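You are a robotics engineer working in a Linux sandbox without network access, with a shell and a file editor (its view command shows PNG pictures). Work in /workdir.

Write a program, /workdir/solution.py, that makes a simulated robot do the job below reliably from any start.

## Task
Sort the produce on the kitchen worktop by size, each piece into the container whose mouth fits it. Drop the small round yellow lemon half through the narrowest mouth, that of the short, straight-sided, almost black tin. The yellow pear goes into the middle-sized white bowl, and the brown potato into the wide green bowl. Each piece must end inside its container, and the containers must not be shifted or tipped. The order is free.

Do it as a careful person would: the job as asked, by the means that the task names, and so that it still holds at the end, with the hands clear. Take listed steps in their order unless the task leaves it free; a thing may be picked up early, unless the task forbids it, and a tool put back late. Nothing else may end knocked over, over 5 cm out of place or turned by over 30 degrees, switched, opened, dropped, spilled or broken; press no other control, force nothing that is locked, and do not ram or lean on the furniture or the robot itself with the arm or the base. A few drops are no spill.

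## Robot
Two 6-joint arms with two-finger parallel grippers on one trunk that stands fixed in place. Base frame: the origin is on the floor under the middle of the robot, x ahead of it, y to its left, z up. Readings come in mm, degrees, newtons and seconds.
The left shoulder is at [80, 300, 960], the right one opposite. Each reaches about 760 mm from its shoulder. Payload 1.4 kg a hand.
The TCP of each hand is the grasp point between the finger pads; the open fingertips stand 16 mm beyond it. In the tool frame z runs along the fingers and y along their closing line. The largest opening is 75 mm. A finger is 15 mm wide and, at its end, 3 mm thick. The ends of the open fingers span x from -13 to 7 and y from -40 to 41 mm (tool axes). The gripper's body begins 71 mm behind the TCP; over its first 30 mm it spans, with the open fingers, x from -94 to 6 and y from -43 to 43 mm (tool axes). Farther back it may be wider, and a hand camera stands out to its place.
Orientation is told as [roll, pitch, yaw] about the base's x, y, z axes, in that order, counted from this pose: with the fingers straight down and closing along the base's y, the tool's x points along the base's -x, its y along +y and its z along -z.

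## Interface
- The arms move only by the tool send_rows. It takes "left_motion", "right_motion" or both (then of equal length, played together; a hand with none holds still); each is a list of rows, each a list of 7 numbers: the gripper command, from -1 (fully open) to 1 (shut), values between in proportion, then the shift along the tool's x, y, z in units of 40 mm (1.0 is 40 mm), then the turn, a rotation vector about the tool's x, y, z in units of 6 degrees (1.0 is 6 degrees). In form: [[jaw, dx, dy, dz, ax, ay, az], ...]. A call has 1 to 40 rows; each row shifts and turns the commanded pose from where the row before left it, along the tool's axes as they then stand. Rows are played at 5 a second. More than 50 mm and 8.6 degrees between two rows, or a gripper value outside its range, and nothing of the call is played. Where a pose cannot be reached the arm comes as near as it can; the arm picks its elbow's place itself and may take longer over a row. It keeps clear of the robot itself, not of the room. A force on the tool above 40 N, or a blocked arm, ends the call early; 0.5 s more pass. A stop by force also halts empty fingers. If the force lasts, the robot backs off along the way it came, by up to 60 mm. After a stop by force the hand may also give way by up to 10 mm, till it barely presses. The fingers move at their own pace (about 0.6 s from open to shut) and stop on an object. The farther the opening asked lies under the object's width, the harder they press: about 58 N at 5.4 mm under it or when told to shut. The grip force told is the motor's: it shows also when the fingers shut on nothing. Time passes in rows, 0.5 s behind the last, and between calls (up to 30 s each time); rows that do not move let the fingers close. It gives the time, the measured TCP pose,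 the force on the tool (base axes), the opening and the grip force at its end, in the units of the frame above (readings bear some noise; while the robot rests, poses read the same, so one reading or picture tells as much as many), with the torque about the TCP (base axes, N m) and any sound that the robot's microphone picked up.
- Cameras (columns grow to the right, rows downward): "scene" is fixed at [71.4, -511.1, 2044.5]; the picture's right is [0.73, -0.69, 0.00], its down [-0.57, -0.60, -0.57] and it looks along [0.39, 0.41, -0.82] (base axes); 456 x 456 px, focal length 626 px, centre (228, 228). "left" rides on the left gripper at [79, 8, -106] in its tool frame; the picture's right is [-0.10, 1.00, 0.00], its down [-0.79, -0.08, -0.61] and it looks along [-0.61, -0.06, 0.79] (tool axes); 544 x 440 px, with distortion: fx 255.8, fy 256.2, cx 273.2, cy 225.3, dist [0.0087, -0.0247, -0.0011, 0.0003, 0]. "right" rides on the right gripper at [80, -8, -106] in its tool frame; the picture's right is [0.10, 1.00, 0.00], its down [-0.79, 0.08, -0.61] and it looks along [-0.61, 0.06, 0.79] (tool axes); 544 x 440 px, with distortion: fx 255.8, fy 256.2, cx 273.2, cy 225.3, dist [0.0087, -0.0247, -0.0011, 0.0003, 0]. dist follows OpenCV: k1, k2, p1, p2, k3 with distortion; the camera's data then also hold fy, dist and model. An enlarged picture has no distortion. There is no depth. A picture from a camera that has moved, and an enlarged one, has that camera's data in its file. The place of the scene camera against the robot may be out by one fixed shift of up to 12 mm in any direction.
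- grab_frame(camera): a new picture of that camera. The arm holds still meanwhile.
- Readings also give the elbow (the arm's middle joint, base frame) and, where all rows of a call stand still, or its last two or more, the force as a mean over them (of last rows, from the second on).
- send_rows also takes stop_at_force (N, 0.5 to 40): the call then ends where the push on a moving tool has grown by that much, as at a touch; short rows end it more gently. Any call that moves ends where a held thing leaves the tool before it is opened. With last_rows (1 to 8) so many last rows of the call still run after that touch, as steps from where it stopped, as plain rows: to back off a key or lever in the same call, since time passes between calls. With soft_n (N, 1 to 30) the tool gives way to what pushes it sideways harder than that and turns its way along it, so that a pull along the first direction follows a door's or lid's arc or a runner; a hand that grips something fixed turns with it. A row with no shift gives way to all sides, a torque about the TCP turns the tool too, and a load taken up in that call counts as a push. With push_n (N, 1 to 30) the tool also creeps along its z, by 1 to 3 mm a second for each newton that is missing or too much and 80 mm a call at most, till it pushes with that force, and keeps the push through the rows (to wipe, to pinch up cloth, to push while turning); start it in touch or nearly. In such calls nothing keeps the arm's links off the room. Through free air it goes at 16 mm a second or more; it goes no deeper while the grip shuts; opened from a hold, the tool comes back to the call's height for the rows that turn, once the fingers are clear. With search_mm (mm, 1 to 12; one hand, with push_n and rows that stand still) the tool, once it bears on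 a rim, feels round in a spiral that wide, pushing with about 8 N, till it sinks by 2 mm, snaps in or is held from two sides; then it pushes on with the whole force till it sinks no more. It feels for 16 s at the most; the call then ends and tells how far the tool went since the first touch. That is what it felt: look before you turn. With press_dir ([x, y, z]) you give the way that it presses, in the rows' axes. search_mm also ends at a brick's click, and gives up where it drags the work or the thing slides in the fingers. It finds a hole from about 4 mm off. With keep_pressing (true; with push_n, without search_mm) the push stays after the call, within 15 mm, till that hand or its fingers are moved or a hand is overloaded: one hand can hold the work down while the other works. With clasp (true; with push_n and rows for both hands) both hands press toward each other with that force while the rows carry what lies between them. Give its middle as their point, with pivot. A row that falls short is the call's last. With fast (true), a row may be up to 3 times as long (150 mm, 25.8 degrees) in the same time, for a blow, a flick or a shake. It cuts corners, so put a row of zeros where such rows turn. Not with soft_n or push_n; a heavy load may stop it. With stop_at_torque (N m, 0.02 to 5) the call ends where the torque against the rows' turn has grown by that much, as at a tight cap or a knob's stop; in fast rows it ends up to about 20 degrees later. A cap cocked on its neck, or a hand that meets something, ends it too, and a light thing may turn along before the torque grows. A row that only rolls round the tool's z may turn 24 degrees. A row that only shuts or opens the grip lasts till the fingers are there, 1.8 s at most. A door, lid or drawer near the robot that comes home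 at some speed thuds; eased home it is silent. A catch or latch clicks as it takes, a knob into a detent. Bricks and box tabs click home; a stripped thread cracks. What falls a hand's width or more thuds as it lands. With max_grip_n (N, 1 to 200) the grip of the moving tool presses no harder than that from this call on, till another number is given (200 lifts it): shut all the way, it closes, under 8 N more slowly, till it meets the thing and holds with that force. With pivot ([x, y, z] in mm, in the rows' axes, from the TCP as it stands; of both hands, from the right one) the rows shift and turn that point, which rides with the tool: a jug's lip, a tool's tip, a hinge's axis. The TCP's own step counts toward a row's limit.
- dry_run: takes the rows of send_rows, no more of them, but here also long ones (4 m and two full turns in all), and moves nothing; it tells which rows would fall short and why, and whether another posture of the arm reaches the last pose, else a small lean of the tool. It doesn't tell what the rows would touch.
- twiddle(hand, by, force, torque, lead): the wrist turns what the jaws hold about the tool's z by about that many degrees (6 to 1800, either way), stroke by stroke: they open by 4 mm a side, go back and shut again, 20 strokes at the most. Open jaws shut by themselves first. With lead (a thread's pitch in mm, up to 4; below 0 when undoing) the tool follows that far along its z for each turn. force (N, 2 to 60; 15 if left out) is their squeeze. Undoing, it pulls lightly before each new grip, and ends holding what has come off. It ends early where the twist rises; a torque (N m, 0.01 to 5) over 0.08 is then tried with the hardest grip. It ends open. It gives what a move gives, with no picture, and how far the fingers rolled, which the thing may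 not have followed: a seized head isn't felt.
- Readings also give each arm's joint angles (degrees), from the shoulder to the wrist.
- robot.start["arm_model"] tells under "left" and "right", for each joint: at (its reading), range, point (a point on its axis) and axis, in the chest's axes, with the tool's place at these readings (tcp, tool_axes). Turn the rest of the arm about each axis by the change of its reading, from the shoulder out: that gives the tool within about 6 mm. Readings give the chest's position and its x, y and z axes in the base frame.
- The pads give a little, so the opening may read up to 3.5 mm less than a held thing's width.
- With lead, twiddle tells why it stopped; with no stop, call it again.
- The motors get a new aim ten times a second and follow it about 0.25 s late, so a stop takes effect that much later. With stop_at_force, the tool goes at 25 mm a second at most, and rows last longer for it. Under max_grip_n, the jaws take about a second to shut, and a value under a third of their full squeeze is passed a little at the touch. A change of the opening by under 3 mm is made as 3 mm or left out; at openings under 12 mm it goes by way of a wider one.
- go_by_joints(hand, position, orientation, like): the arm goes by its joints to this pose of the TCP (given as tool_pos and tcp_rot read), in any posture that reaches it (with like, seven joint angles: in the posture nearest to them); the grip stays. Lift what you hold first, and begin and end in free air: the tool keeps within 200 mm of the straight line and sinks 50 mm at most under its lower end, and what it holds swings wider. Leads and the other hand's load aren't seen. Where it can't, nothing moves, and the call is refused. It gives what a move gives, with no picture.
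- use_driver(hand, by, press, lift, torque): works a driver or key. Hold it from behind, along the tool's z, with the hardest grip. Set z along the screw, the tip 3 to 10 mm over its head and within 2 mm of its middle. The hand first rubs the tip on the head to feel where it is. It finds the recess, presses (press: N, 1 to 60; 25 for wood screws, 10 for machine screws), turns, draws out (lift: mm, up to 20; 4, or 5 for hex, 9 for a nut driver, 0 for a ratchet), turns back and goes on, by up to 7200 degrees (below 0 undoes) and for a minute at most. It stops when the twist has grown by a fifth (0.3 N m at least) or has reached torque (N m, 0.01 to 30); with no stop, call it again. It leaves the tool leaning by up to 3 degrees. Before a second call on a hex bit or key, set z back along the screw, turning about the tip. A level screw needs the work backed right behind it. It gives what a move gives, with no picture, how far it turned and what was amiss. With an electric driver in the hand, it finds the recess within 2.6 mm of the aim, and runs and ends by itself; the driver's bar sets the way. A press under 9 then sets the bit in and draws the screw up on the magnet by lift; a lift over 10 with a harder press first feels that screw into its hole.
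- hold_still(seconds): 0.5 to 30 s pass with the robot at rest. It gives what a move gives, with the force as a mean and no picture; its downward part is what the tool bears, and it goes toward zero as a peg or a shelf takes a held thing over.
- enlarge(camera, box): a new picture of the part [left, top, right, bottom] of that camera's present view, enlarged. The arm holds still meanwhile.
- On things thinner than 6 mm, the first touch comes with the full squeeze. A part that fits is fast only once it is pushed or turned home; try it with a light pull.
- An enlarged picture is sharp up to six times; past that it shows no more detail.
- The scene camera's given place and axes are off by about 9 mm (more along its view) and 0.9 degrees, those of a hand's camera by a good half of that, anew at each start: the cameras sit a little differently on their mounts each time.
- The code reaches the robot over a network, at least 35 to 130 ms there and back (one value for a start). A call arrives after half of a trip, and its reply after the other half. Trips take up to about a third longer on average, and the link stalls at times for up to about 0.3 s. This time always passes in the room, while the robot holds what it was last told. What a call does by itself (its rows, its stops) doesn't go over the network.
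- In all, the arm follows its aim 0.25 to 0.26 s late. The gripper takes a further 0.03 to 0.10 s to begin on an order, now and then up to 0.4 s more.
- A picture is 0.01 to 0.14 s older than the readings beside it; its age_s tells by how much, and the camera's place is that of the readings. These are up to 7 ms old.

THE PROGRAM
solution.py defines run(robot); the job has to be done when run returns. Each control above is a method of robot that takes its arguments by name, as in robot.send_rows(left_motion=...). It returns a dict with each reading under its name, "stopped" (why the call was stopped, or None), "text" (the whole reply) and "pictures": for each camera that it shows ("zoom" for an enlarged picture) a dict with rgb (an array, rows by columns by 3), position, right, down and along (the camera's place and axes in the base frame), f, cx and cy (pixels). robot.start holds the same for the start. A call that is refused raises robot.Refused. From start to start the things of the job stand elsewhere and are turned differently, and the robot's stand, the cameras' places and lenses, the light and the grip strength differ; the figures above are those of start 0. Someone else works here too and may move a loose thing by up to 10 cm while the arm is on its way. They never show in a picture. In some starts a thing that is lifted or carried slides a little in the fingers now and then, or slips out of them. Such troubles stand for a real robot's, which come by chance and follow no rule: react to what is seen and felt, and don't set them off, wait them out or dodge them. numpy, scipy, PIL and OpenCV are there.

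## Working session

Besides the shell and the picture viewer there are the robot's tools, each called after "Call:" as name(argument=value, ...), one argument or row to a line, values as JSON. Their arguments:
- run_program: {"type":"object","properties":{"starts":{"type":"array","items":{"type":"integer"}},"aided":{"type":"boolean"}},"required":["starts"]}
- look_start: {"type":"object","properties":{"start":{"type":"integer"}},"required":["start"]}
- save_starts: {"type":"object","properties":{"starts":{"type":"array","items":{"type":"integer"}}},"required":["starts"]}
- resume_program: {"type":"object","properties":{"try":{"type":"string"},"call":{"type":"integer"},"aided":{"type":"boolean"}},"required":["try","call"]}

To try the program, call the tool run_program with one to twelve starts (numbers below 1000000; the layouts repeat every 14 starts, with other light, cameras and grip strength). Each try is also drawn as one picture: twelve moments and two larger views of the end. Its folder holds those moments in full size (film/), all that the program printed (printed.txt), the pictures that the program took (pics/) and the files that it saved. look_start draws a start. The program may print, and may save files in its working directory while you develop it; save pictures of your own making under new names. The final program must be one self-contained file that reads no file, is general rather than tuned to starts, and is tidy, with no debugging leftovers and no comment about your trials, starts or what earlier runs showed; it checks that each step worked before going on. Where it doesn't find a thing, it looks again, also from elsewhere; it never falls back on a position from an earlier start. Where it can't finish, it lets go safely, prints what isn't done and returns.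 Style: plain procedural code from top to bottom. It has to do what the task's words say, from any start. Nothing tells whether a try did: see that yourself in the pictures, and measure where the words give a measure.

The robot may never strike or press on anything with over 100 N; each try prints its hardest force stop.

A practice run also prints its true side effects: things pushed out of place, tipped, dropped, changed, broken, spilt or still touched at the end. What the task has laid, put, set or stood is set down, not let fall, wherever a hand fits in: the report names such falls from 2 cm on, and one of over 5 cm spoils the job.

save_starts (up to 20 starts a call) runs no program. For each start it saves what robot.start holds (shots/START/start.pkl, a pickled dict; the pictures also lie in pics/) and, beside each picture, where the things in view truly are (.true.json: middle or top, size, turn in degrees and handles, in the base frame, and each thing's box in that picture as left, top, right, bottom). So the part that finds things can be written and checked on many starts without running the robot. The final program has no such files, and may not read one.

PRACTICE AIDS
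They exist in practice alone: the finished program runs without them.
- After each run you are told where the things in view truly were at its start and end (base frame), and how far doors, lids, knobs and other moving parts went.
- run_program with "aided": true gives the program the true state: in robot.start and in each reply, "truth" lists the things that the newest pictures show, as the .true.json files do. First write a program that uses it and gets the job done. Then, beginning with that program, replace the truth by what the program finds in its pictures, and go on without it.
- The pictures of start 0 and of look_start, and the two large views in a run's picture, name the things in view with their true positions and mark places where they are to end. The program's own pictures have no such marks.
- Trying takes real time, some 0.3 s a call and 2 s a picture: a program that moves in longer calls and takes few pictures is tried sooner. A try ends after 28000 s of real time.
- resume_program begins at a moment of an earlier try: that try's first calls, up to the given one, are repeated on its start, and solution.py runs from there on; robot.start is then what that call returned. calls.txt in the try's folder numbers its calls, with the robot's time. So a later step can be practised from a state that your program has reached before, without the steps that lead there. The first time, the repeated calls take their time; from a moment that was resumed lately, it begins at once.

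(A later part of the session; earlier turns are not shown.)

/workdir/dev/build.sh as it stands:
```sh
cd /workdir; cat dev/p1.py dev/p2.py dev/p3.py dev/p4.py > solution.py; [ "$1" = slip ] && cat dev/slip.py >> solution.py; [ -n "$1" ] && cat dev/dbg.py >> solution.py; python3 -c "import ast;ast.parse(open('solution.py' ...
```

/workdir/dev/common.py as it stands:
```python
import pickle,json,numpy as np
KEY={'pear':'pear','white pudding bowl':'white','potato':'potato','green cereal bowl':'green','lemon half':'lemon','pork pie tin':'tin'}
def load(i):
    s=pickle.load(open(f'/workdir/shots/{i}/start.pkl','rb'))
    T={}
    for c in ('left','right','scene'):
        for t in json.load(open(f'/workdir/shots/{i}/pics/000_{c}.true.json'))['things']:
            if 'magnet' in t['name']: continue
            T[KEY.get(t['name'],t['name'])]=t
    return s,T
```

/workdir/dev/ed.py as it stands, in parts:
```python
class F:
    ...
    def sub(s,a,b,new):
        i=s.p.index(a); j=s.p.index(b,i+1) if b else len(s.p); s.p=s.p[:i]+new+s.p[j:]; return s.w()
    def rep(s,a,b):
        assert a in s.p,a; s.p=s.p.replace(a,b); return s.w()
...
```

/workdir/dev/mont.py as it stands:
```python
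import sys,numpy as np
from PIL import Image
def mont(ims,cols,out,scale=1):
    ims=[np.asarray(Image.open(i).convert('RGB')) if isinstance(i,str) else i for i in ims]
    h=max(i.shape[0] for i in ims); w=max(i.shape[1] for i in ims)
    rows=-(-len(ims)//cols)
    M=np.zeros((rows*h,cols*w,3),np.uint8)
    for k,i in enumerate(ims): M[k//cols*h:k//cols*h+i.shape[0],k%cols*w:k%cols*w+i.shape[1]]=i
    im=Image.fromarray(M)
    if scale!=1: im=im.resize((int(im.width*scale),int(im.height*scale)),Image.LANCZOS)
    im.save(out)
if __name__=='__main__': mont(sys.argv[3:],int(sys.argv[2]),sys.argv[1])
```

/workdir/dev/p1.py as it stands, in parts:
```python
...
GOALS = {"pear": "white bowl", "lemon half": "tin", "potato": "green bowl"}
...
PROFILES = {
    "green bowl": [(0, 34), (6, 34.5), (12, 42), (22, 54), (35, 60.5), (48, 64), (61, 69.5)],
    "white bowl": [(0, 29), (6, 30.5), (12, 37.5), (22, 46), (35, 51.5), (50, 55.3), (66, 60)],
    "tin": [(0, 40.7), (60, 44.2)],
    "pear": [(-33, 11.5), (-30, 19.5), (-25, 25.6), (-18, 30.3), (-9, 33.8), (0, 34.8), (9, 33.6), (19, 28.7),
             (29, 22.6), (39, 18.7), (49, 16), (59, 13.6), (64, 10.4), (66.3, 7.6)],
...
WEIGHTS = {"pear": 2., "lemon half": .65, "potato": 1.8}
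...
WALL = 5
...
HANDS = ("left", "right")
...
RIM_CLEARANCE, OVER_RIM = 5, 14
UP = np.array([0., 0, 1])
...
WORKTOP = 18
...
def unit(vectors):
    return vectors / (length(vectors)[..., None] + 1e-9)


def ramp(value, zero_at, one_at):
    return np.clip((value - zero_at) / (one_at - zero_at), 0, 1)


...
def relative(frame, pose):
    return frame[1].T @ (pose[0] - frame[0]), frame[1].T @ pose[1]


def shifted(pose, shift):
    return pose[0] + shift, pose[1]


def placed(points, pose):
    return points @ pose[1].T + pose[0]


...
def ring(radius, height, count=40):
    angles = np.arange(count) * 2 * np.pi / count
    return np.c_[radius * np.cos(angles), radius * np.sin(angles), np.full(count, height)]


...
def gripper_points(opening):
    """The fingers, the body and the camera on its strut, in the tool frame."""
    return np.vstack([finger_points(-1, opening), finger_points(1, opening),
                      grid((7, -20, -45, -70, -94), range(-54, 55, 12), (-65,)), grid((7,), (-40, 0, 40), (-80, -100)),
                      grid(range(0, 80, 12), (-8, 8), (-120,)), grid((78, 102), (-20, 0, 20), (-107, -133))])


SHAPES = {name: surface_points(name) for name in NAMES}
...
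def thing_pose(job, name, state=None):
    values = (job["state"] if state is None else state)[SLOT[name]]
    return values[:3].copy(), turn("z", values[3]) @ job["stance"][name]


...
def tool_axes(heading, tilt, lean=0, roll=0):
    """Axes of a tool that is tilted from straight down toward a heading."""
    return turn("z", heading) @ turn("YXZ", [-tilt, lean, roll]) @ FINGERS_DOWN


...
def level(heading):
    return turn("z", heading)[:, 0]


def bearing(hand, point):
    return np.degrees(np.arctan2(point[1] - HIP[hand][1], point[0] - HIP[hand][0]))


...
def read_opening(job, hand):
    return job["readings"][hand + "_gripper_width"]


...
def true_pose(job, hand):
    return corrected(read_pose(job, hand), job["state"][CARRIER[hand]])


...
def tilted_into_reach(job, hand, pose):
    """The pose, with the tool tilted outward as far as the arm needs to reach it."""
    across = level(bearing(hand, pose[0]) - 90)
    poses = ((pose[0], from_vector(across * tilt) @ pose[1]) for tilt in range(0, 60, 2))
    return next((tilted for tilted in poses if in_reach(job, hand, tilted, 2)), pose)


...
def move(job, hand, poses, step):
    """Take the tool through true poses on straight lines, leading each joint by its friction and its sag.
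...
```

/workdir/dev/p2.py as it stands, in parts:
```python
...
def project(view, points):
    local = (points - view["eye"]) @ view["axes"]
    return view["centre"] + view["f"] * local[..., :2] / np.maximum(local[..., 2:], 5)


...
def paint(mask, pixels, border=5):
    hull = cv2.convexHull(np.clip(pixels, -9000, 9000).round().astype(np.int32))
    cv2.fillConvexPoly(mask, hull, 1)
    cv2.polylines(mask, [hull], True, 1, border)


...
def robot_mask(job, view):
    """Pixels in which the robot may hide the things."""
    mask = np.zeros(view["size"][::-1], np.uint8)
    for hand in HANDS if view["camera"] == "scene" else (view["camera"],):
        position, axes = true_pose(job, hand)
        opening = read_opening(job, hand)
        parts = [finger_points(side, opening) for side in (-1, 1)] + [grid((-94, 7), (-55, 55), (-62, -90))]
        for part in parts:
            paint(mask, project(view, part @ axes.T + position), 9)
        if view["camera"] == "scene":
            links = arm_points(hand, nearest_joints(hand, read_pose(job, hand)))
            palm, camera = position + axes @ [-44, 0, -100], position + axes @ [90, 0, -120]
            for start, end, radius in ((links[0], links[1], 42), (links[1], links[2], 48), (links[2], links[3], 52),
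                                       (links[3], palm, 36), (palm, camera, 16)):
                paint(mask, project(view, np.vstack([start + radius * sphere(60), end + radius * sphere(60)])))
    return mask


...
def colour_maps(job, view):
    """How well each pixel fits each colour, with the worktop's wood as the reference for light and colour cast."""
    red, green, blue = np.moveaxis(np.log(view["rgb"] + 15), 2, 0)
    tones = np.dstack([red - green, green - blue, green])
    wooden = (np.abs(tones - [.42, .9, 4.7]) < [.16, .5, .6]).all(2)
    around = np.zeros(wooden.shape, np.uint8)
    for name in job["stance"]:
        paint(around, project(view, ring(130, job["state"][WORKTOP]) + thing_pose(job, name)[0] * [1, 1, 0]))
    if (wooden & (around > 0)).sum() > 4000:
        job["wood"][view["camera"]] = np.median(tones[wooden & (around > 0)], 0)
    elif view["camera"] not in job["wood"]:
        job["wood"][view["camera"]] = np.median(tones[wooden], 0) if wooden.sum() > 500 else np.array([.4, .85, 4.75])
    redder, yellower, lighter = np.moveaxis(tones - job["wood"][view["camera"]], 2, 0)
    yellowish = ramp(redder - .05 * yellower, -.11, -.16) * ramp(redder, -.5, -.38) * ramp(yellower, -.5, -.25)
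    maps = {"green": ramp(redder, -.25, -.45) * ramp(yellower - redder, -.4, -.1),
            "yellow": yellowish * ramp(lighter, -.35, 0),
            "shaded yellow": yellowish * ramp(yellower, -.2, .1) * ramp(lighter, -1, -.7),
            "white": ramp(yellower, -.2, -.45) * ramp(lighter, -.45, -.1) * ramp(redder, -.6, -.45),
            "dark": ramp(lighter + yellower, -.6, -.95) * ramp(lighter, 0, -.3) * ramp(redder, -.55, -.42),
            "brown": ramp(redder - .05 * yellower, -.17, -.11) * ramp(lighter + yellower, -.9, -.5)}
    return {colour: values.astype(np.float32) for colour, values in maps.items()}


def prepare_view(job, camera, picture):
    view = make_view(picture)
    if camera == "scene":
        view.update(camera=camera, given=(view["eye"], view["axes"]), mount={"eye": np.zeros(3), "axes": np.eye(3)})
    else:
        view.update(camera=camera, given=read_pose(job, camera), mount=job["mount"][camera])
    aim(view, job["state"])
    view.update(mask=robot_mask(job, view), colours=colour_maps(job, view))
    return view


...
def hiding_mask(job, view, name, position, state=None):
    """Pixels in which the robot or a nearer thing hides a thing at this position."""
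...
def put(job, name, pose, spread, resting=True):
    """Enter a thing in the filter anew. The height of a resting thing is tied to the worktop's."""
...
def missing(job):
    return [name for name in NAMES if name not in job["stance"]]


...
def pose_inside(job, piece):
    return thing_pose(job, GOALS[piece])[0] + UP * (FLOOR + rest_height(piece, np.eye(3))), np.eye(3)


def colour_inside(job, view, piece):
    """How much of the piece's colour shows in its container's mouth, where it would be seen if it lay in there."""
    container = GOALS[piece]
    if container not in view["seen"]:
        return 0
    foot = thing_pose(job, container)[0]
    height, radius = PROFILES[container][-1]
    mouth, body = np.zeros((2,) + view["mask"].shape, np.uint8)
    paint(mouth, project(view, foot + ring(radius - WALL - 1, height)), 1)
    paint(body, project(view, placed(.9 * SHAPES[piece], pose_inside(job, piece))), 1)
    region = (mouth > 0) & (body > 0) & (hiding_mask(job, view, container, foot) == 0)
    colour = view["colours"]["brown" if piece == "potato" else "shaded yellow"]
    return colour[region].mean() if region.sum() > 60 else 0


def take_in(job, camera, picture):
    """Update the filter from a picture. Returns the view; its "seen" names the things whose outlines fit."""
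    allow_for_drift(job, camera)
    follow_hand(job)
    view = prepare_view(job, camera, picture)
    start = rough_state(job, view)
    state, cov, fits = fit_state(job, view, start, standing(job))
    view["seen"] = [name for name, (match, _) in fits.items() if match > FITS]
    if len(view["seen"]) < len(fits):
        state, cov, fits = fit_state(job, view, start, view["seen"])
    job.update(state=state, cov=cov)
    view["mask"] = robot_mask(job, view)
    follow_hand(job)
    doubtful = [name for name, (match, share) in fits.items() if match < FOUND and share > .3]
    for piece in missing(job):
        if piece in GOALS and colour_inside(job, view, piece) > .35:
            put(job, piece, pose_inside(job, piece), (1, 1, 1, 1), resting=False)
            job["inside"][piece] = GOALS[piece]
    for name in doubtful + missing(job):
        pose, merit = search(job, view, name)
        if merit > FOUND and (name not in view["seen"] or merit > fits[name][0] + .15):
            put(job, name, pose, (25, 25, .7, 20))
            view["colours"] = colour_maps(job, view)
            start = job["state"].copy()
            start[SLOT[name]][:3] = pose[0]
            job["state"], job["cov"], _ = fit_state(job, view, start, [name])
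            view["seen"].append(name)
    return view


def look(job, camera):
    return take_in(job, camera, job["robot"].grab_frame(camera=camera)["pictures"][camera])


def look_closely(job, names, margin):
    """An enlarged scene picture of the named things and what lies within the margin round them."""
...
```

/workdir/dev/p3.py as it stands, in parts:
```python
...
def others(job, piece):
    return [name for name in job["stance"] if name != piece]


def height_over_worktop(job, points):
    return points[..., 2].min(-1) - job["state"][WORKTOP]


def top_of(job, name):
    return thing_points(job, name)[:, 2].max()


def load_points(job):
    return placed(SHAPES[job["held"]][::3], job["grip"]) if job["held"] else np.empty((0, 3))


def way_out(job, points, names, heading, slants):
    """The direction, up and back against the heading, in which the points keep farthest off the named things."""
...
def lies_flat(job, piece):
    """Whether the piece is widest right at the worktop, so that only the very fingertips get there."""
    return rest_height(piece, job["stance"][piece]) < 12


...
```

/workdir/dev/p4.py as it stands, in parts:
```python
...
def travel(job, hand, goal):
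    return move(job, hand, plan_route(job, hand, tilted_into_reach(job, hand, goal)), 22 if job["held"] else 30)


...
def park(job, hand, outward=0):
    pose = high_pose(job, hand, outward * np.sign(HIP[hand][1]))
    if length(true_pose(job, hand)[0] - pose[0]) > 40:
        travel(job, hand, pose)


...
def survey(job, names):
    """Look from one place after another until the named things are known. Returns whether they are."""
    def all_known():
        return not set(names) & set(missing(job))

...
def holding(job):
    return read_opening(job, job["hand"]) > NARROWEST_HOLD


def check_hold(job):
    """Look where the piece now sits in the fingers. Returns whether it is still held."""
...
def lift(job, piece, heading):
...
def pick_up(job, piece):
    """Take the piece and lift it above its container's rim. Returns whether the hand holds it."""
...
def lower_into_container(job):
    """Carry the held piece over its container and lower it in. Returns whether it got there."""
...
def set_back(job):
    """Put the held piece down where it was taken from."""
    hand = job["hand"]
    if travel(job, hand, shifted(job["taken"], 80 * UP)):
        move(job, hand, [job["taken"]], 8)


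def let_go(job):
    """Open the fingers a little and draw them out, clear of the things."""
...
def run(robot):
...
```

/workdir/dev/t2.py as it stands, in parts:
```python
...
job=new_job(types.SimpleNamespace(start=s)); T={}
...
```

```bash
cd /workdir && cat dev/p3.py dev/p4.py
```

```text
# ---------------------------------------------------------------- planning

def gaps(job, points, names):
    """For each set of points, its distance from the named things, up to 25 mm."""
    distances = [np.full(points.shape[:-1], 25.)]
    for name in names:
        position, axes = thing_pose(job, name)
        distances.append(SKINS[name].query((points - position) @ axes, distance_upper_bound=25)[0])
    return np.min(distances, 0).min(-1)


def others(job, piece):
    return [name for name in job["stance"] if name != piece]


def height_over_worktop(job, points):
    return points[..., 2].min(-1) - job["state"][WORKTOP]


def top_of(job, name):
    return thing_points(job, name)[:, 2].max()


def load_points(job):
    return placed(SHAPES[job["held"]][::3], job["grip"]) if job["held"] else np.empty((0, 3))


def way_out(job, points, names, heading, slants):
    """The direction, up and back against the heading, in which the points keep farthest off the named things."""
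    ways = np.array([-tool_axes(heading + aside, slant)[:, 2] for aside in (0, -40, 40) for slant in slants])
    distances = np.arange(4, 90, 6)
    along = gaps(job, points + ways[:, None, None] * distances[:, None, None], names)
    lack = (np.minimum(along - np.minimum(4 + distances / 4, 9), 0) ** 2).sum(1)
    return ways[np.argmin(lack + 2 * np.arange(len(ways)))]


def release_tilt(job, hand, container):
    """The least tilt with which a hand reaches over the container's mouth, or None."""
    foot = thing_pose(job, container)[0]
    heading = bearing(hand, foot)
    over = np.r_[foot[:2], top_of(job, container) + 45] - 25 * level(heading)
    return next((tilt for tilt in range(30, 92, 2) if in_reach(job, hand, (over, tool_axes(heading, tilt)))), None)


def lies_flat(job, piece):
    """Whether the piece is widest right at the worktop, so that only the very fingertips get there."""
    return rest_height(piece, job["stance"][piece]) < 12


def grip_point(job, piece):
    """Where the piece's middle belongs in the tool frame."""
    return np.array((5, 0, 12) if lies_flat(job, piece) else (0, 0, 5))


def long_axis(job, piece):
    return thing_pose(job, piece)[1][:, 0 if piece == "potato" else 2]


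def grasp_pose(job, piece, axes):
    """Where the tool stands to have the piece's widest part between its pads, with the fingertips off the worktop."""
    pose = thing_pose(job, piece)[0] - axes @ grip_point(job, piece), axes
    fingers = np.vstack([finger_points(side, FULL_OPENING) for side in (-1, 1)])
    return shifted(pose, UP * max(0, -height_over_worktop(job, placed(fingers, pose))))


def grasp_choices(job, piece):
    """Hands and tool axes to take the piece with, the best first: tilted as the release will be, and straight on."""
    middle, axis = thing_pose(job, piece)[0], long_axis(job, piece)
    choices = []
    for hand in HANDS:
        last_tilt = release_tilt(job, hand, GOALS[piece])
        if not last_tilt:
            continue
        straight = bearing(hand, middle)
        if abs(axis[2]) > .94:
            headings = [(straight + aside, 0) for aside in range(-90, 91, 10)]
        else:
            along = np.degrees(np.arctan2(axis[1], axis[0]))
            skews = np.linspace(-1, 1, 9) * (36 if piece == "pear" else 20)
            headings = [(along + end + skew, skew) for end in (0, 180) for skew in skews]
        for heading, skew in headings:
            aside = (heading - straight + 180) % 360 - 180
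            for tilt, lean in grid(range(0, 66, 4), (0, -10, 10, -20, 20)):
                cost = last_tilt + abs(tilt - max(last_tilt + 6, 40)) + .3 * abs(aside) + 2 * (abs(skew) + abs(lean))
                choices.append((cost, hand, heading, tilt, lean))
    return sorted(choices)


def plan_grasp(job, piece):
    """The best grasp that is within reach and keeps the gripper off the worktop and the other things, or None."""
    gripper = gripper_points(FULL_OPENING)
    for margin in (8, 3):
        for _, hand, heading, tilt, lean in grasp_choices(job, piece):
            pose = grasp_pose(job, piece, from_vector(lean * level(heading)) @ tool_axes(heading, tilt))
            points = placed(gripper, pose)
            body = points[gripper[:, 2] < -60]
            if (length(relative(pose, thing_pose(job, piece))[0] - grip_point(job, piece)) < 8
                    and height_over_worktop(job, body) > 8 and in_reach(job, hand, pose)
                    and gaps(job, body, [piece]) > 3 and gaps(job, points, others(job, piece)) > margin):
                slant = max(tilt - 20, 10)
                way = way_out(job, points, others(job, piece), heading, (slant, slant + 15, slant - 15))
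                return {"hand": hand, "heading": heading, "axes": pose[1], "way": way,
                        "middle": thing_pose(job, piece)[0], "skew": abs(long_axis(job, piece) @ pose[1][:, 1])}
    return None


def plan_descent(job, heading, tilt, short):
    """How low the held piece gets, this far short of its container's middle, with the gripper off the rim; or None."""
    hand, piece = job["hand"], job["held"]
    container = GOALS[piece]
    foot, axes = thing_pose(job, container)[0], tool_axes(heading, tilt)
    load = load_points(job) @ axes.T
    bottom = np.r_[(load.min(0) + load.max(0))[:2] / 2, load[:, 2].min()]
    falls = np.arange(top_of(job, container) - foot[2] - FLOOR + OVER_RIM, 0, -1.5)
    positions = foot - short * level(heading) + np.outer(FLOOR + falls, UP) - bottom
    over = positions[0] - 6 * level(heading), axes
    if not in_reach(job, hand, over):
        return None
    points = positions[:, None] + gripper_points(min(read_opening(job, hand) + RELEASE_GAP, FULL_OPENING)) @ axes.T
    neighbours = [name for name in others(job, piece) if name != container]
    free = ((gaps(job, points, [container]) > RIM_CLEARANCE) & (gaps(job, points, neighbours) > 8)
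            & (height_over_worktop(job, points) > 8) & (gaps(job, positions[:, None] + load, [container]) > 2))
    lowest = np.append(free, False).argmin() - 1
    if lowest < 0 or not in_reach(job, hand, (positions[lowest], axes)):
        return None
    leaning = np.degrees(np.arccos(min(1, axes[2] @ job["taken"][1][2])))
    return {"cost": falls[lowest] + .4 * leaning + .4 * short, "over": over, "down": (positions[lowest], axes),
            "fall": falls[lowest]}


def plan_release(job):
    """The descent that ends with the piece lowest and most upright in its container, or None."""
    piece = job["held"]
    container = GOALS[piece]
    room = PROFILES[container][-1][1] - WALL - length(SHAPES[piece][:, :2]).max()
    for aside in (0, -12, 12, -25, 25):
        heading = bearing(job["hand"], thing_pose(job, container)[0]) + aside
        plans = [plan_descent(job, heading, tilt, 0) or plan_descent(job, heading, tilt, room / 2.2)
                 for tilt in range(24, 92, 3)]
        if any(plans):
            return min(filter(None, plans), key=lambda plan: plan["cost"])
    return None


def plan_route(job, hand, goal):
    """Poses that lead to the goal, over the things as low as they allow."""
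    start = true_pose(job, hand)
    points = np.vstack([gripper_points(read_opening(job, hand))[::2], load_points(job)])
    routes = []
    for rise in (None, 0, 15, 30, 50, 80, 120):
        route = [goal]
        if rise is not None:
            height = max(start[0][2], goal[0][2]) + rise
            route = [tilted_into_reach(job, hand, (np.r_[end[0][:2], height], end[1])) for end in (start, goal)] + route
        path = [start]
        for pose in route:
            path += straight_line(path[-1], pose, 8)
        swept = np.array([placed(points, pose) for pose in path])
        along = np.minimum(gaps(job, swept, others(job, job["held"])), height_over_worktop(job, swept))
        if along.min() >= min(10 if job["held"] else 20, along[0] - 1, along[-1] - 1):
            return route
        routes.append((along.min(), route))
    return max(routes, key=lambda entry: entry[0])[1]


# ---------------------------------------------------------------- getting about and finding things

def travel(job, hand, goal):
    return move(job, hand, plan_route(job, hand, tilted_into_reach(job, hand, goal)), 22 if job["held"] else 30)


def high_pose(job, hand, heading, distance=260, height=175):
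    position = HIP[hand] + distance * level(heading)
    position[2] = job["state"][WORKTOP] + height
    return tilted_into_reach(job, hand, (position, tool_axes(heading, 30)))


def park(job, hand, outward=0):
    pose = high_pose(job, hand, outward * np.sign(HIP[hand][1]))
    if length(true_pose(job, hand)[0] - pose[0]) > 40:
        travel(job, hand, pose)


def raise_hand(job, hand):
    """Rise straight up before anything else, for the hand may hang below the worktop's edge."""
    position, axes = true_pose(job, hand)
    risen = np.r_[position[:2], max(position[2], job["state"][WORKTOP] + 85)], axes
    move(job, hand, [risen, high_pose(job, hand, bearing(hand, position))], 30)
    park(job, hand)


def survey(job, names):
    """Look from one place after another until the named things are known. Returns whether they are."""
    def all_known():
        return not set(names) & set(missing(job))

    for outward in (0, 55):
        if all_known():
            return True
        for hand in HANDS:
            park(job, hand, outward)
        containers = [GOALS[name] for name in names if GOALS.get(name) in job["stance"]]
        for things, margin in ((containers, 110), (list(job["stance"]), 150)):
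            if things and not all_known():
                look_closely(job, things, margin)
        if not all_known():
            look(job, "scene")
    known = [thing_pose(job, name)[0] for name in job["stance"]]
    middle = np.mean(known, 0) if known else np.array([600., 0, 0])
    hands = sorted((hand for hand in HANDS if length((middle - HIP[hand])[:2]) < 850),
                   key=lambda hand: length(middle - HIP[hand]))
    for distance, aside in ((400, 0), (520, -15), (520, 15), (330, -45), (330, 45)):
        for hand in hands:
            if all_known():
                return True
            park(job, other_hand(hand))
            travel(job, hand, high_pose(job, hand, bearing(hand, middle) + aside, distance, 190))
            look(job, hand)
    return all_known()


# ---------------------------------------------------------------- picking up

def forget(job, piece):
    job["stance"].pop(piece, None)


def has_moved(job, piece, plan):
    """Whether the piece now lies so differently that the grasp has to be planned anew."""
    return (length(thing_pose(job, piece)[0] - plan["middle"]) > 25
            or abs(long_axis(job, piece) @ plan["axes"][:, 1]) > plan["skew"] + .2)


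def approach(job, piece, plan):
    """Bring the open fingers round the piece, looking again on the way. Returns whether it lies between them."""
    hand = plan["hand"]
    for distance in (60, 22, 0):
        expected = thing_pose(job, piece)[0]
        pose = tilted_into_reach(job, hand, shifted(grasp_pose(job, piece, plan["axes"]), distance * plan["way"]))
        if not move(job, hand, [pose], 15 if distance > 50 else 7) or piece not in look(job, hand)["seen"]:
            return False
        if has_moved(job, piece, plan) or length(thing_pose(job, piece)[0] - expected) > 5 + distance / 10:
            return False
    height = grasp_pose(job, piece, true_pose(job, hand)[1])[0][2]
    return trim_height(job, hand, height, 5, 4) and (not lies_flat(job, piece) or press_down(job, hand, 1.2))


def holding(job):
    return read_opening(job, job["hand"]) > NARROWEST_HOLD


def check_hold(job):
    """Look where the piece now sits in the fingers. Returns whether it is still held."""
    hand, piece = job["hand"], job["held"]
    if holding(job):
        view = look(job, hand)
        pose, merit = polish(job, view, piece, thing_pose(job, piece), (6, 6, 6, 3, 3, 6))
        if merit > .25:
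            job["grip"] = relative(true_pose(job, hand), pose)
    return holding(job)


def lift(job, piece, heading):
    hand = job["hand"]
    pose = true_pose(job, hand)
    position, axes = relative(pose, thing_pose(job, piece))
    job.update(held=piece, grip=(position * [1, 0, 1], axes), taken=pose)
    job["weight"][hand] = WEIGHTS[piece]
    points = placed(np.vstack([gripper_points(read_opening(job, hand)), load_points(job)]), pose)
    way = way_out(job, points, others(job, piece), heading, (0, 15, 30, 45))
    rise = top_of(job, GOALS[piece]) + OVER_RIM - job["state"][WORKTOP]
    return move(job, hand, [tilted_into_reach(job, hand, shifted(pose, way * rise / way[2]))], 10) and check_hold(job)


def pick_up(job, piece):
    """Take the piece and lift it above its container's rim. Returns whether the hand holds it."""
    for _ in range(5):
        plan = plan_grasp(job, piece)
        if not plan:
            break
        hand = job["hand"] = plan["hand"]
        park(job, other_hand(hand))
        standoff = shifted(grasp_pose(job, piece, plan["axes"]), 130 * plan["way"])
        job["opening"][hand] = FULL_OPENING
        if not travel(job, hand, standoff) or piece not in look(job, hand)["seen"]:
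            break
        if has_moved(job, piece, plan):
            continue
        if approach(job, piece, plan) and set_opening(job, hand, 0) > NARROWEST_HOLD:
            return lift(job, piece, plan["heading"])
        set_opening(job, hand, FULL_OPENING)
        move(job, hand, [tilted_into_reach(job, hand, standoff)], 15)
        if piece not in look(job, hand)["seen"]:
            break
    forget(job, piece)
    return False


# ---------------------------------------------------------------- putting down

def lower_into_container(job):
    """Carry the held piece over its container and lower it in. Returns whether it got there."""
    hand, container = job["hand"], GOALS[job["held"]]
    for _ in range(4):
        plan, foot = plan_release(job), thing_pose(job, container)[0]
        if not (plan and travel(job, hand, plan["over"]) and check_hold(job)):
            return False
        if length(thing_pose(job, container)[0] - foot) < 10:
            break
    plan = plan_release(job)
    if not plan:
        return False
    above = shifted(plan["down"], .7 * UP * (plan["over"][0] - plan["down"][0]))
    return move(job, hand, [above, plan["down"]], 5) and trim_height(job, hand, plan["down"][0][2], 2.5, 3)


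def set_back(job):
    """Put the held piece down where it was taken from."""
    hand = job["hand"]
    if travel(job, hand, shifted(job["taken"], 80 * UP)):
        move(job, hand, [job["taken"]], 8)


def let_go(job):
    """Open the fingers a little and draw them out, clear of the things."""
    hand, piece = job["hand"], job["held"]
    set_opening(job, hand, read_opening(job, hand) + RELEASE_GAP)
    job["held"], job["weight"][hand] = None, 0
    forget(job, piece)
    pose = true_pose(job, hand)
    points = placed(gripper_points(read_opening(job, hand)), pose)
    way = way_out(job, points, others(job, piece), bearing(hand, pose[0]), (20, 35, 5, 50))
    move(job, hand, [tilted_into_reach(job, hand, shifted(pose, distance * way)) for distance in (30, 85)], 10)


def sort_piece(job, piece):
    """Try until the piece is seen in its container, cannot be found, or has used up its attempts."""
    for attempts_left in range(4, -1, -1):
        if not survey(job, [piece, GOALS[piece]]) or piece in job["inside"] or not attempts_left:
            return
        arrived = pick_up(job, piece) and lower_into_container(job)
        if job["held"]:
            if holding(job) and not arrived:
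                set_back(job)
            let_go(job)


def run(robot):
    job = new_job(robot)
    for hand in HANDS:
        calibrate_mount(job, hand, robot.start["pictures"][hand])
    take_in(job, "scene", robot.start["pictures"]["scene"])
    for hand in HANDS:
        raise_hand(job, hand)
        calibrate_mount(job, hand, robot.grab_frame(camera=hand)["pictures"][hand])
    if job["stance"]:
        look_closely(job, list(job["stance"]), 120)
    survey(job, NAMES)
    for _ in range(3):
        for piece in GOALS:
            sort_piece(job, piece)
    for hand in HANDS:
        park(job, hand)
    for piece, container in GOALS.items():
        if piece not in job["inside"]:
            print(f"Not done: the {piece} is not seen in the {container}.")
```

```bash
cd /workdir && cat dev/dbg.py dev/slip.py dev/ed.py dev/summ.py dev/story.py dev/mk.py; ls runs | tail -30; ls dev
```

```text
# ======== development recorder
import sys, pickle, time, traceback
LONG={'green cereal bowl':'green bowl','white pudding bowl':'white bowl','lemon half':'lemon half','pear':'pear','pork pie tin':'tin','potato':'potato'}
_T={}; _F={}; _LOG=[]; _J=[]; _N=[0]
def _tr(r):
    for t in r.get('truth',[]):
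        if t['name'] in LONG: _T[LONG[t['name']]]=t
class _Rec:
    def __init__(s,robot): s._r=robot; s.start=robot.start; s.Refused=robot.Refused; _tr(s.start)
    def __getattr__(s,n):
        def f(**k):
            r=getattr(s._r,n)(**k); _LOG.append((n,k,r)); _tr(r)
            if n=='send_rows':
                h='left' if 'left_motion' in k else 'right'; job=dict(_J[0],readings=r); p,R=true_pose(job,h)
                snd=[l for l in r['text'].split('\n') if any(w in l for w in ('reach','sound','heard','thud'))]
                print('  #%d t%.0f %s n%d at'%(len(_LOG),r['t'],h[0],len(k[h+'_motion'])),np.round(p,1),'tilt %.0f'%np.degrees(np.arccos(-R[2,2])),'F',np.round(r[h+'_force']).astype(int),'w',r[h+'_gripper_width'],round(r[h+'_finger_force']),(r['stopped'] or '')[:70],snd or '')
            return r
        return f
def _wrap(name,after):
    g=globals()[name]
    def f(*a,**k):
        t=time.process_time(); r=g(*a,**k); after(r,time.process_time()-t,*a); return r
    globals()[name]=f
def _a_fit(r,t,*a): _F.clear(); _F.update(r[2])
def _a_take(v,t,job,*a):
    o=''; k=_N[0]; _N[0]+=1
    for n in standing(job):
        P=thing_points(job,n); c=(P.min(0)+P.max(0))/2
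        if n in _F: o+=' %s %.2f/%.1f%s'%(n[:3],*_F[n],np.round(c-(_T[n]['centre'] if n in _T else 0)).astype(int).tolist())
    print('LOOK',k,v['camera'],'z%.1f'%job['state'][WORKTOP],np.round(job['state'][CARRIER[v['camera']]],1).tolist(),o.replace(', ',','))
    im=np.clip(v['rgb'],0,255).astype(np.uint8)
    for n in job['stance']:
        c,_=visible_outline(job,v,n,thing_points(job,n))
        if c and n not in job['inside']:
            for p in c[1]: cv2.circle(im,tuple(np.round(p).astype(int).tolist()),1,(0,255,255) if n in v['seen'] else (255,0,0),-1)
    im=np.ascontiguousarray(im if v['camera']=='scene' else im[::-1,::-1]); cv2.putText(im,str(k),(5,25),0,.8,(255,255,255),2)
    cv2.imwrite('o%02d.jpg'%k,im[...,::-1])
_wrap('new_job',lambda r,t,*a:_J.insert(0,r))
_wrap('fit_state',_a_fit); _wrap('take_in',_a_take)
_wrap('search',lambda r,t,job,v,n:print('   search',n,'was',np.round(_F.get(n,(0,0)),2),round(r[1],2),r[0] and (np.round(r[0][0]).tolist(),int(np.degrees(np.arccos(np.clip(r[0][1][2,2],-1,1))))),'T',n in _T and (_T[n]['centre'],_T[n]['tilt'],_T[n]['yaw'])))
_wrap('calibrate_mount',lambda r,t,job,h,p:print('MOUNT',h,np.round(job['mount'][h]['eye'],1),round(job['mount'][h]['match'],2)))
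_wrap('plan_grasp',lambda r,t,job,n:print('GRASP',n,r and (r['hand'],round(float(r['heading'])),'tilt %.0f'%np.degrees(np.arccos(-r['axes'][2,2])),np.round(r['way'],2)),'%.1fs'%t))
_wrap('plan_release',lambda r,t,job,*a:print('RELEASE',r and ('fall %.0f cost %.0f tilt %.0f'%(r.get('fall',-1),r['cost'],np.degrees(np.arccos(-r['down'][1][2,2]))),np.round(r['down'][0],1)),'%.1fs'%t))
_wrap('check_hold',lambda r,t,job,*a:print('HOLD',r,np.round(job['grip'][0],1)))
for _n in ('colour_inside','approach','pick_up','lower_into_container'):
    _wrap(_n,lambda r,t,*a,_n=_n:(r or r is False) and print(_n.upper(),r))
_wrap('move',lambda r,t,job,h,poses,*a:print('       err',np.round(true_pose(job,h)[0]-poses[-1][0],1),'W %.2f'%job['weight'][h]))
_run=run
def run(robot):
    out=sys.stdout; sys.stdout=open('out.txt','w',buffering=1)
    try: _run(_Rec(robot))
    except Exception: traceback.print_exc(file=sys.stdout); raise
    finally:
        if type(robot).__name__!='Replay': pickle.dump((robot.start,_LOG),open('log.pkl','wb'))
        sys.stdout=out; print('in',len(_J[0]['inside']))

# ======== forced drops (development only)
_play=play; _LEFT={p:2 for p in GOALS}; _RNG=[]; _PH={}
def play(job,hand,commands,**o):
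    p=job['held']
    if not _RNG: _RNG.append(np.random.default_rng(int(abs(job['robot'].start['pictures']['scene']['rgb'][::7,::7].sum()))))
    if not p: _PH.clear()
    elif job['opening'][hand]==0 and len(commands)>4 and _LEFT[p]:
        _PH['n']=_PH.get('n',0)+1
        if _PH['n']==2 or _RNG[0].random()<.25:
            _LEFT[p]-=1; k=int(_RNG[0].integers(1,len(commands)-2)) if _PH['n']==1 else int(_RNG[0].integers(0,len(commands)*.6))
            if k: _play(job,hand,commands[:k])
            job['opening'][hand]=75; _play(job,hand,commands[k:k+2]); job['opening'][hand]=0; _play(job,hand,[job['command'][hand]]*3)
            print('FORCED',p,_PH['n'],k,len(commands)); return False
    return _play(job,hand,commands,**o)
class F:
    def __init__(s,n): s.n=f'/workdir/dev/{n}.py'; s.p=open(s.n).read()
    def sub(s,a,b,new):
        i=s.p.index(a); j=s.p.index(b,i+1) if b else len(s.p); s.p=s.p[:i]+new+s.p[j:]; return s.w()
    def rep(s,a,b):
        assert a in s.p,a; s.p=s.p.replace(a,b); return s.w()
    def w(s): open(s.n,'w').write(s.p); return s
import sys,glob,re,pickle,numpy as np
LONG={'green cereal bowl':'green','white pudding bowl':'white','lemon half':'lemon','pear':'pear','pork pie tin':'tin','potato':'potato'}
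for d in sorted(glob.glob(f'/workdir/runs/{sys.argv[1]}*'),key=lambda d:(d[:17],int(d.split('start')[1]))):
    o=open(d+'/out.txt').read(); s,log=pickle.load(open(d+'/log.pkl','rb')); A={}; B={}
    for r in [s]+[e[2] for e in log]:
        for t in r.get('truth',[]):
            if t['name'] in LONG: A.setdefault(LONG[t['name']],t); B[LONG[t['name']]]=t
    x=''
    if A:
        c=lambda t:np.array(t['centre'])
        x='shift '+' '.join('%d'%round(np.linalg.norm(c(A[n])-c(B[n]))) for n in ('white','tin','green'))+' in '+' '.join('%d/%d/%d'%(np.linalg.norm((c(B[p])-c(B[n]))[:2]),B[p]['foot_top_z'][0]-B[n]['foot_top_z'][0],B[p]['tilt']) for p,n in (('pear','white'),('lemon','tin'),('potato','green')))
    print(d[14:],'calls',len(log),'slips',o.count('left the tool'),'noappr',o.count('APPROACH False'),'nograsp',len(re.findall('GRASP.*None',o)),'norel',o.count('RELEASE None'),'stops',o.count('stopped')-o.count('left the tool'),'reach',o.count('out of reach'),x,'col',[round(float(v),2) for v in re.findall(r'COLOUR_INSIDE (\S+)',o) if float(v)>.02],'fall',re.findall(r"fall (\d+)(?:(?!RELEASE).)*?LOWER_INTO_CONTAINER True",o,re.S),'ERR' if 'Traceback' in o else '')
import sys,re
L=open(f'/workdir/runs/{sys.argv[1]}/out.txt').read().split('\n'); p=sys.argv[2]; cur=''; o=''; lastT=''; n=0; last=''
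for l in L:
    if l.startswith('LOOK'): n=int(l.split()[1])+1
    if l.startswith('GRASP'): cur=l.split()[1][:3]
    m=re.match(r"   search (.*) was \[(.*?)\] (\S+) (.*) T (.*)",l); t=''
    if m and m[1].startswith(p):
        f=lambda s:s.replace('.0','').replace(' ','')
        if m[5]!=lastT: t+=' T'+f(m[5]); lastT=m[5]
        t+=' s%d:%s'%(n,m[3][1:])+(f(m[4]) if float(m[3])>.68 else '')
    if cur==p:
        if l.startswith('GRASP'): t='\n G'+('None' if 'None' in l else re.sub(r".*\('(.)\w+', (\S+), 'tilt (\d+)'.*",r'\1 h\2 t\3',l))
        if l.split(' ')[0] in('APPROACH','LOWER_INTO_CONTAINER'): t=' '+l[0]+l.split()[1][0]
        if l.startswith('FORCED'): t=' DROP'+'/'.join(l.split()[-3:])
        if l.startswith('RELEASE None'): t=' RNone'
        if 'stopped' in l: t=' STOP'+l.split()[0]+('slip' if 'left the' in l else l[-40:])
        if l.startswith('COLOUR_INSIDE') and float(l.split()[1])>.1: t=' c%.2f'%float(l.split()[1])
        m=re.search(r'(#\d+).* w (\S+) (\d+) ',l)
        if m and last==' AT': t=' %sw%s'%(m[1],m[2])
    if t: last=t
    o+=t
print(sys.argv[1],p,o[:int(sys.argv[3]) if len(sys.argv)>3 else 1100])
import sys; sys.path.insert(0,'dev')
from plan import *
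import pickle
ims=[]
for run,which in (('018_start17',0),('018_start14',0),('018_start21',0)):
    s,log=pickle.load(open(f'runs/{run}/log.pkl','rb')); job,T=truth_job(int(run.split('start')[1])); j=0
    L=[l for l in open(f'runs/{run}/out.txt') if l.startswith('LOOK') and 'scene' in l]; job['state'][:6]=eval(L[-1][L[-1].index('['):L[-1].index(']')+1])
    for n,k,r in log:
        if n=='send_rows': job['readings']=r; continue
        if k['camera']=='scene' and n=='grab_frame':
            v=prepare_view(job,'scene',r['pictures']['scene']); im=np.clip(255*(v['rgb']/255)**.6,0,255).astype(np.uint8)
            cv2.drawContours(im,cv2.findContours(v['mask'],1,1)[0],-1,(0,255,255)); ims.append(im); break
cv2.imwrite('dev/v.png',np.hstack(ims)[...,::-1])
014_start9
015_start0
015_start7
015_start9
016_start0
016_start1
016_start6
016_start8
017_start10
017_start11
017_start12
017_start13
017_start19
017_start2
017_start23
017_start3
017_start4
017_start5
017_start7
017_start9
018_start14
018_start15
018_start16
018_start17
018_start18
018_start21
019_start0
019_start17
019_start2
019_start9
a7.py
arm.py
build.sh
common.py
dbg.py
e2.py
e3.py
e4.py
e5.py
e6.py
e7.py
e8.py
ed.py
f1.py
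f2.py
f3.py
f4.py
holds.py
holds2.py
ims.pkl
kin.py
lw.py
m0.png
m1.png
m2.png
mk.py
mo.py
mont.py
ov.py
p1.py
p2.py
p3.py
p4.py
plan.py
sceneviews.pkl
show.py
slip.py
story.py
summ.py
t1.py
t2.py
v.png
v2.png
v3.png
v_0.png
v_1.png
views.pkl
views2.pkl
vis0.py
```

View /workdir/start0/pics/000_scene.png

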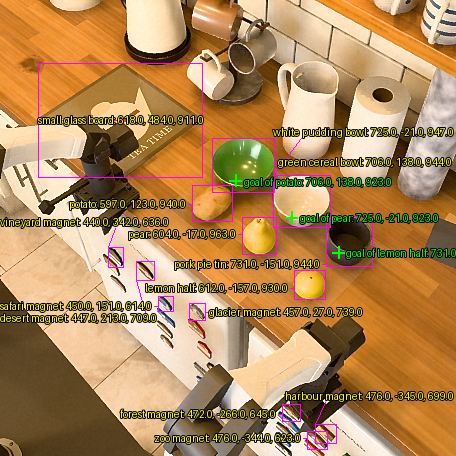

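```bash
cd /workdir && cat dev/holds2.py; python3 dev/holds2.py 019 | cut -c1-900; cat dev/plan.py | head -30; cat dev/t2.py
```

```text
import sys,glob,re
for d in sorted(sum((glob.glob(f'/workdir/runs/{a}*') for a in sys.argv[1:]),[]),key=lambda d:(d[:17],int(d.split('start')[1]))):
    G=[]; cur=''; txt=open(d+'/out.txt').read()
    for l in txt.split('\n'):
        if l.startswith('GRASP'): cur=l.split()[1][:3]
        if l.startswith('APPROACH True'): G.append([cur])
        m=re.search(r' w (\S+) (\d+) ',l)
        if m and int(m[2])>5: G[-1].append(float(m[1]))
        if 'left the tool' in l: G[-1].append('SLIP'+re.search(r'row (\d+)',l)[1])
    o=''; last=''
    for g in G:
        if g[0]!=last: o+=' | '+g[0]; last=g[0]
        w=[x for x in g[1:] if isinstance(x,float)]
        o+=' %.1f'%w[0] if w and len(w)==len(g)-1 and max(w)-min(w)<.7 else ' '+str(g[1:]).replace(' ','')
    print(d[14:].replace('_start',' '),'reach',txt.count('out of reach'),'AF',txt.count('APPROACH False'),o)
019 0 reach 0 AF 0  | lem [58.8,'SLIP9'] 58.2 58.9 58.6 58.8 58.9 58.6 58.9 59.1 58.9 [59.1,'SLIP7'] [58.5,58.5,58.5,57.1] [58.8,'SLIP8'] 58.5 | pot 65.8 64.6 64.9 [64.4,64.4,63.7,63.7] 64.2 64.0 64.6 64.2 | pea 61.9 61.8 61.8 61.5 61.8 61.8 [61.9,61.0,61.0,61.0] 62.0
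019 2 reach 0 AF 0  | lem [58.5,57.4,57.4,57.4] [59.1,57.7,57.7,57.7] [58.8,'SLIP6'] 58.8 59.1 [59.1,58.8,57.1,57.1] [59.1,'SLIP8'] 58.8 [59.1,'SLIP9'] 59.1 59.1 [59.1,'SLIP9'] 59.1 59.4 | pot 65.2 65.5 65.5 65.5 65.5 65.5 65.5 65.5 | pea 63.3 63.8 63.6 63.3 62.7 63.8 63.0 63.6
019 9 reach 0 AF 0  | lem 58.9 [58.9,'SLIP6'] [58.6,58.6,58.6,57.4] 58.9 58.9 58.6 [58.6,'SLIP6'] [58.6,'SLIP8'] 58.6 58.9 58.6 58.6 58.9 [58.6,'SLIP9'] | pot 65.1 65.1 64.5 64.8 64.8 64.8 64.8 63.9 | pea 62.0 61.7 61.4 61.4 61.4 61.7 61.7 61.4
019 17 reach 0 AF 0  | lem 59.5 [59.0,58.0,58.0,58.0] [59.3,'SLIP9'] [59.3,59.3,57.7,56.7] [59.3,59.3,59.3,57.7] 59.3 [59.5,58.0,58.0,58.0] 59.5 59.5 59.5 59.5 59.3 59.5 59.5 | pot [67.1,66.0,66.0,66.0] 64.5 65.0 [65.3,64.5,64.0,64.0] 65.0 64.7 64.5 63.7 | pea 61.9 62.4 62.1 62.1 62.4 62.1 62.4 62.4
import sys,types,time
sys.path.insert(0,'/workdir/dev')
from common import load
for n in ('p1','p2','p3','p4'): exec(open(f'/workdir/dev/{n}.py').read())
SH={'green bowl':'green','white bowl':'white','lemon half':'lemon','pear':'pear','tin':'tin','potato':'potato'}
def truth_job(i):
    s,T=load(i); job=new_job(types.SimpleNamespace(start=s))
    z=job['state'][WORKTOP]=T['tin']['foot_top_z'][0]
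    for n in NAMES:
        t=T[SH[n]]; put(job,n,(np.array(t['centre']),turn('z',t['yaw']) if n=='potato' else np.eye(3)),(1,1,1,1))
    return job,T
def try_piece(job,piece):
    g=plan_grasp(job,piece)
    if not g: return None,None
    pose=grasp_pose(job,piece,g['axes']); h=g['hand']
    job.update(hand=h,held=piece,grip=relative(pose,thing_pose(job,piece)),taken=pose)
    job['readings']=dict(job['readings']); job['readings'][h+'_gripper_width']={'pear':62,'potato':65,'lemon half':58}[piece]
    r=plan_release(job); job['held']=None
    return g,r
tilt=lambda R:int(round(np.degrees(np.arccos(-R[2,2]))))
if __name__=='__main__':
    seen=set()
    for i in range(60):
        job,T=truth_job(i); key=tuple(T['tin']['centre'][:2])
        if key in seen: continue
        seen.add(key); o=''
        for p in GOALS:
            g,r=try_piece(job,p)
            rr=min(length((thing_pose(job,GOALS[p])[0]-HIP[h])[:2]) for h in HANDS)
            o+=' | %s r%d %s %s'%(p[:3],rr,g and g['hand'][0]+str(tilt(g['axes'])),r and 't%d f%d s%d'%(tilt(r['down'][1]),r['fall'],length((combine(r['down'],job['grip'])[0]-thing_pose(job,GOALS[p])[0])[:2])))
import sys,time,types; sys.path.insert(0,'/workdir/dev')
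from common import *
from mont import mont
exec(open('/workdir/dev/p1.py').read()+open('/workdir/dev/p2.py').read())
LONG={'green cereal bowl':'green bowl','white pudding bowl':'white bowl','lemon half':'lemon half','pear':'pear','pork pie tin':'tin','potato':'potato'}
s,log=pickle.load(open(f'/workdir/runs/{sys.argv[1]}/log.pkl','rb'))
job=new_job(types.SimpleNamespace(start=s)); T={}
def tr(r):
    for t in r.get('truth',[]):
        if t['name'] in LONG: T[LONG[t['name']]]=t
_fit=fit_state; F={}
def fit_state(*a):
    r=_fit(*a); F.clear(); F.update(r[2]); return r
_search=search
def search(job,view,name):
    r=_search(job,view,name); print('      search',name,'was',np.round(F.get(name,(0,0)),2),round(r[1],2),r[0] and np.round(r[0][0])); return r
ims=[]
def rep(v,k):
    o=''
    for n in standing(job):
        P=thing_points(job,n); c=(P.min(0)+P.max(0))/2
        if n in F: o+=' %s %.2f/%.1f %s'%(n[:3],*F[n],np.round(c-T[n]['centre']).astype(int))
    print(k,v['camera'],'z%.1f'%(job['state'][WORKTOP]-T['tin']['foot_top_z'][0]),np.round(job['state'][CARRIER[v['camera']]],1),o)
    im=np.clip(v['rgb'],0,255).astype(np.uint8)
    for n in job['stance']:
        c,_=visible_outline(job,v,n,thing_points(job,n))
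        if c:
            for p in c[1]: cv2.circle(im,tuple(np.round(p).astype(int).tolist()),1,(0,255,255) if n in v['seen'] else (255,0,0),-1)
    im=np.ascontiguousarray(im if v['camera']=='scene' else im[::-1,::-1]); cv2.putText(im,str(k),(5,25),0,.8,(255,255,255),2); ims.append(im)
tr(s)
for h in HANDS: calibrate_mount(job,h,s['pictures'][h])
rep(take_in(job,'scene',s['pictures']['scene']),0); k=0; t0=time.time()
for e in log:
    if e[0]!='pic': continue
    job['readings']=e[3]; tr(e[4]); k+=1
    h=e[1]
    if h in HANDS:
        n={'lemon':'lemon half'}.get(e[2],e[2])
        if e[3][h+'_finger_force']>10 and not job['held'] and n in GOALS:
            job.update(held=n,hand=h,grip=relative(true_pose(job,h),thing_pose(job,n))); print('grip',np.round(job['grip'][0],1),e[3][h+'_gripper_width'])
        if e[3][h+'_finger_force']<10 and job['held']:
            job['inside'][job['held']]=GOALS[job['held']]; put(job,job['held'],(thing_pose(job,GOALS[n])[0]+UP*(6+rest_height(n,np.eye(3))),np.eye(3)),[1]*4,False); job['held']=None
    v=take_in(job,h,list(e[4]['pictures'].values())[0]); rep(v,k)
    if job['held'] and h in HANDS:
        p,m=polish(job,v,job['held'],thing_pose(job,job['held']),6,6); print('      held',np.round(relative(true_pose(job,h),p)[0],1),round(m,2))
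print(time.time()-t0)
pickle.dump(ims,open('/workdir/dev/ims.pkl','wb'))
```

```bash
cd /workdir/dev && cp p2.py p2_old.txt && cp p4.py p4_old.txt && cat > /tmp/e.py <<'EOF'
from ed import F
f=F('p2')
f.rep('''            palm, camera = position + axes @ [-44, 0, -100], position + axes @ [90, 0, -120]
            for start, end, radius in ((links[0], links[1], 42), (links[1], links[2], 48), (links[2], links[3], 52),
                                       (links[3], palm, 36), (palm, camera, 16)):
''','''            palm, camera, motor = position + axes @ [-44, 0, -100], position + axes @ [90, 0, -120], -75 * axes[:, 0]
            for start, end, radius in ((links[0], links[1], 42), (links[1], links[2], 48), (links[2], links[3], 52),
                                       (links[3], links[3] + motor, 40), (links[3], palm, 36), (palm, camera, 16)):
''')
f.rep("wooden = (np.abs(tones - [.42, .9, 4.7]) < [.16, .5, .6]).all(2)\n","wooden = (np.abs(tones - [.42, .9, 4.7]) < [.16, .5, .6]).all(2) & (view[\"mask\"] == 0)\n")
f.rep('''    view.update(mask=robot_mask(job, view), colours=colour_maps(job, view))
''','''    view["mask"] = robot_mask(job, view)
    view["colours"] = colour_maps(job, view)
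''')
f.rep('''    yellowish = ramp(redder - .05 * yellower, -.11, -.16) * ramp(redder, -.5, -.38) * ramp(yellower, -.5, -.25)
''','''    warm = ramp(redder, -.5, -.38) * ramp(yellower, -.5, -.25)
''')
f.rep('''            "yellow": yellowish * ramp(lighter, -.35, 0),
            "shaded yellow": yellowish * ramp(yellower, -.2, .1) * ramp(lighter, -1, -.7),
''','''            "yellow": warm * ramp(redder - .05 * yellower, -.11, -.16) * ramp(lighter, -.35, 0),
            "produce": warm * ramp(yellower, -.3, -.1) * ramp(lighter, -1, -.7),
''')
f.sub('def colour_inside','def take_in','''def colour_inside(job, view, piece):
    """How much produce shows in the mouth of the piece's container, as a share of what the piece would show there."""
    container = GOALS[piece]
    if container not in view["seen"]:
        return 0
    foot = thing_pose(job, container)[0]
    height, radius = PROFILES[container][-1]
    mouth, body = np.zeros((2,) + view["mask"].shape, np.uint8)
    paint(mouth, project(view, foot + ring(radius - WALL - 1, height)), 1)
    paint(body, project(view, placed(.9 * SHAPES[piece], pose_inside(job, piece))), 1)
    in_view = (mouth > 0) & (hiding_mask(job, view, container, foot - radius / 2 * unit(foot - view["eye"])) == 0)
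    return view["colours"]["produce"][in_view].sum() / max((mouth & body).sum(), mouth.sum() / 15, 1)


''')
f.sub('''    for piece in missing(job):
        if piece in GOALS and colour_inside''','    for name in doubtful + missing(job):','')

f=F('p4')
f.sub('''    for outward in (0, 55):
        if all_known():''','    known = [thing_pose','''    for outward in (0, 55):
        if all_known():
            return True
        for hand in HANDS:
            park(job, hand, outward)
        if job["stance"]:
            look_closely(job, list(job["stance"]), 150)
        if not all_known():
            look(job, "scene")
''')
f.sub('def lift(','def pick_up','''def lift(job, piece, heading):
    hand = job["hand"]
    pose = true_pose(job, hand)
    position, axes = relative(pose, thing_pose(job, piece))
    job.update(held=piece, grip=(position * [1, 0, 1], axes), taken=pose, width=read_opening(job, hand))
    job["weight"][hand] = WEIGHTS[piece]
    points = placed(np.vstack([gripper_points(read_opening(job, hand)), load_points(job)]), pose)
    way = way_out(job, points, others(job, piece), heading, (0, 15, 30, 45))
    rise = top_of(job, GOALS[piece]) + OVER_RIM - job["state"][WORKTOP]
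    job["lifted"] = tilted_into_reach(job, hand, shifted(pose, way * rise / way[2]))
    return move(job, hand, [job["lifted"]], 10) and check_hold(job)


def has_slid(job):
    """Whether the fingers have closed farther on a piece that tapers upward, which is then apt to slip out."""
    return lies_flat(job, job["held"]) and read_opening(job, job["hand"]) < job["width"] - .9


''')
f.sub('def set_back','def let_go','''def set_back(job):
    """Put the held piece down where it was taken from."""
    sunk = -height_over_worktop(job, placed(load_points(job), job["taken"]))
    if travel(job, job["hand"], job["lifted"]):
        move(job, job["hand"], [shifted(job["taken"], UP * max(sunk, 0))], 8)


''')
f.sub('def sort_piece','def run(','''def peer_into(job, container):
    """A picture from above the container, with the hand rolled so that its camera looks down past the fingers."""
    hand, foot = job["hand"], thing_pose(job, container)[0]
    heading = bearing(hand, foot)
    axes = tool_axes(heading, 35, roll=90)
    park(job, hand)
    travel(job, hand, (foot + 190 * UP - 70 * level(heading) - 25 * axes[:, 0], axes))
    view = look(job, hand)
    park(job, hand)
    return view


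def confirm_inside(job, piece, expected):
    """Look for a piece that has left the hand in its container. Returns whether it is there.

    Unless it is expected there, the looking ends as soon as it shows on the worktop.
    """
    container = GOALS[piece]
    for outward in (0, 55, None):
        if outward is None:
            view = peer_into(job, container)
        else:
            for hand in HANDS:
                park(job, hand, outward)
            view = look_closely(job, [container], 110 if expected else 180)
        if colour_inside(job, view, piece) > .3:
            put(job, piece, pose_inside(job, piece), (1, 1, 1, 1), resting=False)
            job["inside"][piece] = container
            return True
        if piece in job["stance"] and not expected:
            break
    return False


def sort_piece(job, piece):
    """Try until the piece is seen in its container, cannot be found, or has used up its attempts."""
    for attempt in range(4):
        if piece in job["inside"] or not survey(job, [piece, GOALS[piece]]):
            return
        arrived = pick_up(job, piece) and not (attempt < 3 and has_slid(job)) and lower_into_container(job)
        if job["held"]:
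            if holding(job) and not arrived:
                set_back(job)
            let_go(job)
            confirm_inside(job, piece, arrived)


''')
EOF
python3 /tmp/e.py 2>&1 || PYTHONPATH=. python3 /tmp/e.py; cd ..; sh dev/build.sh dbg; python3 dev/mk.py
```

```text
Traceback (most recent call last):
  File "/tmp/e.py", line 1, in <module>
    from ed import F
ModuleNotFoundError: No module named 'ed'
1361 solution.py
```

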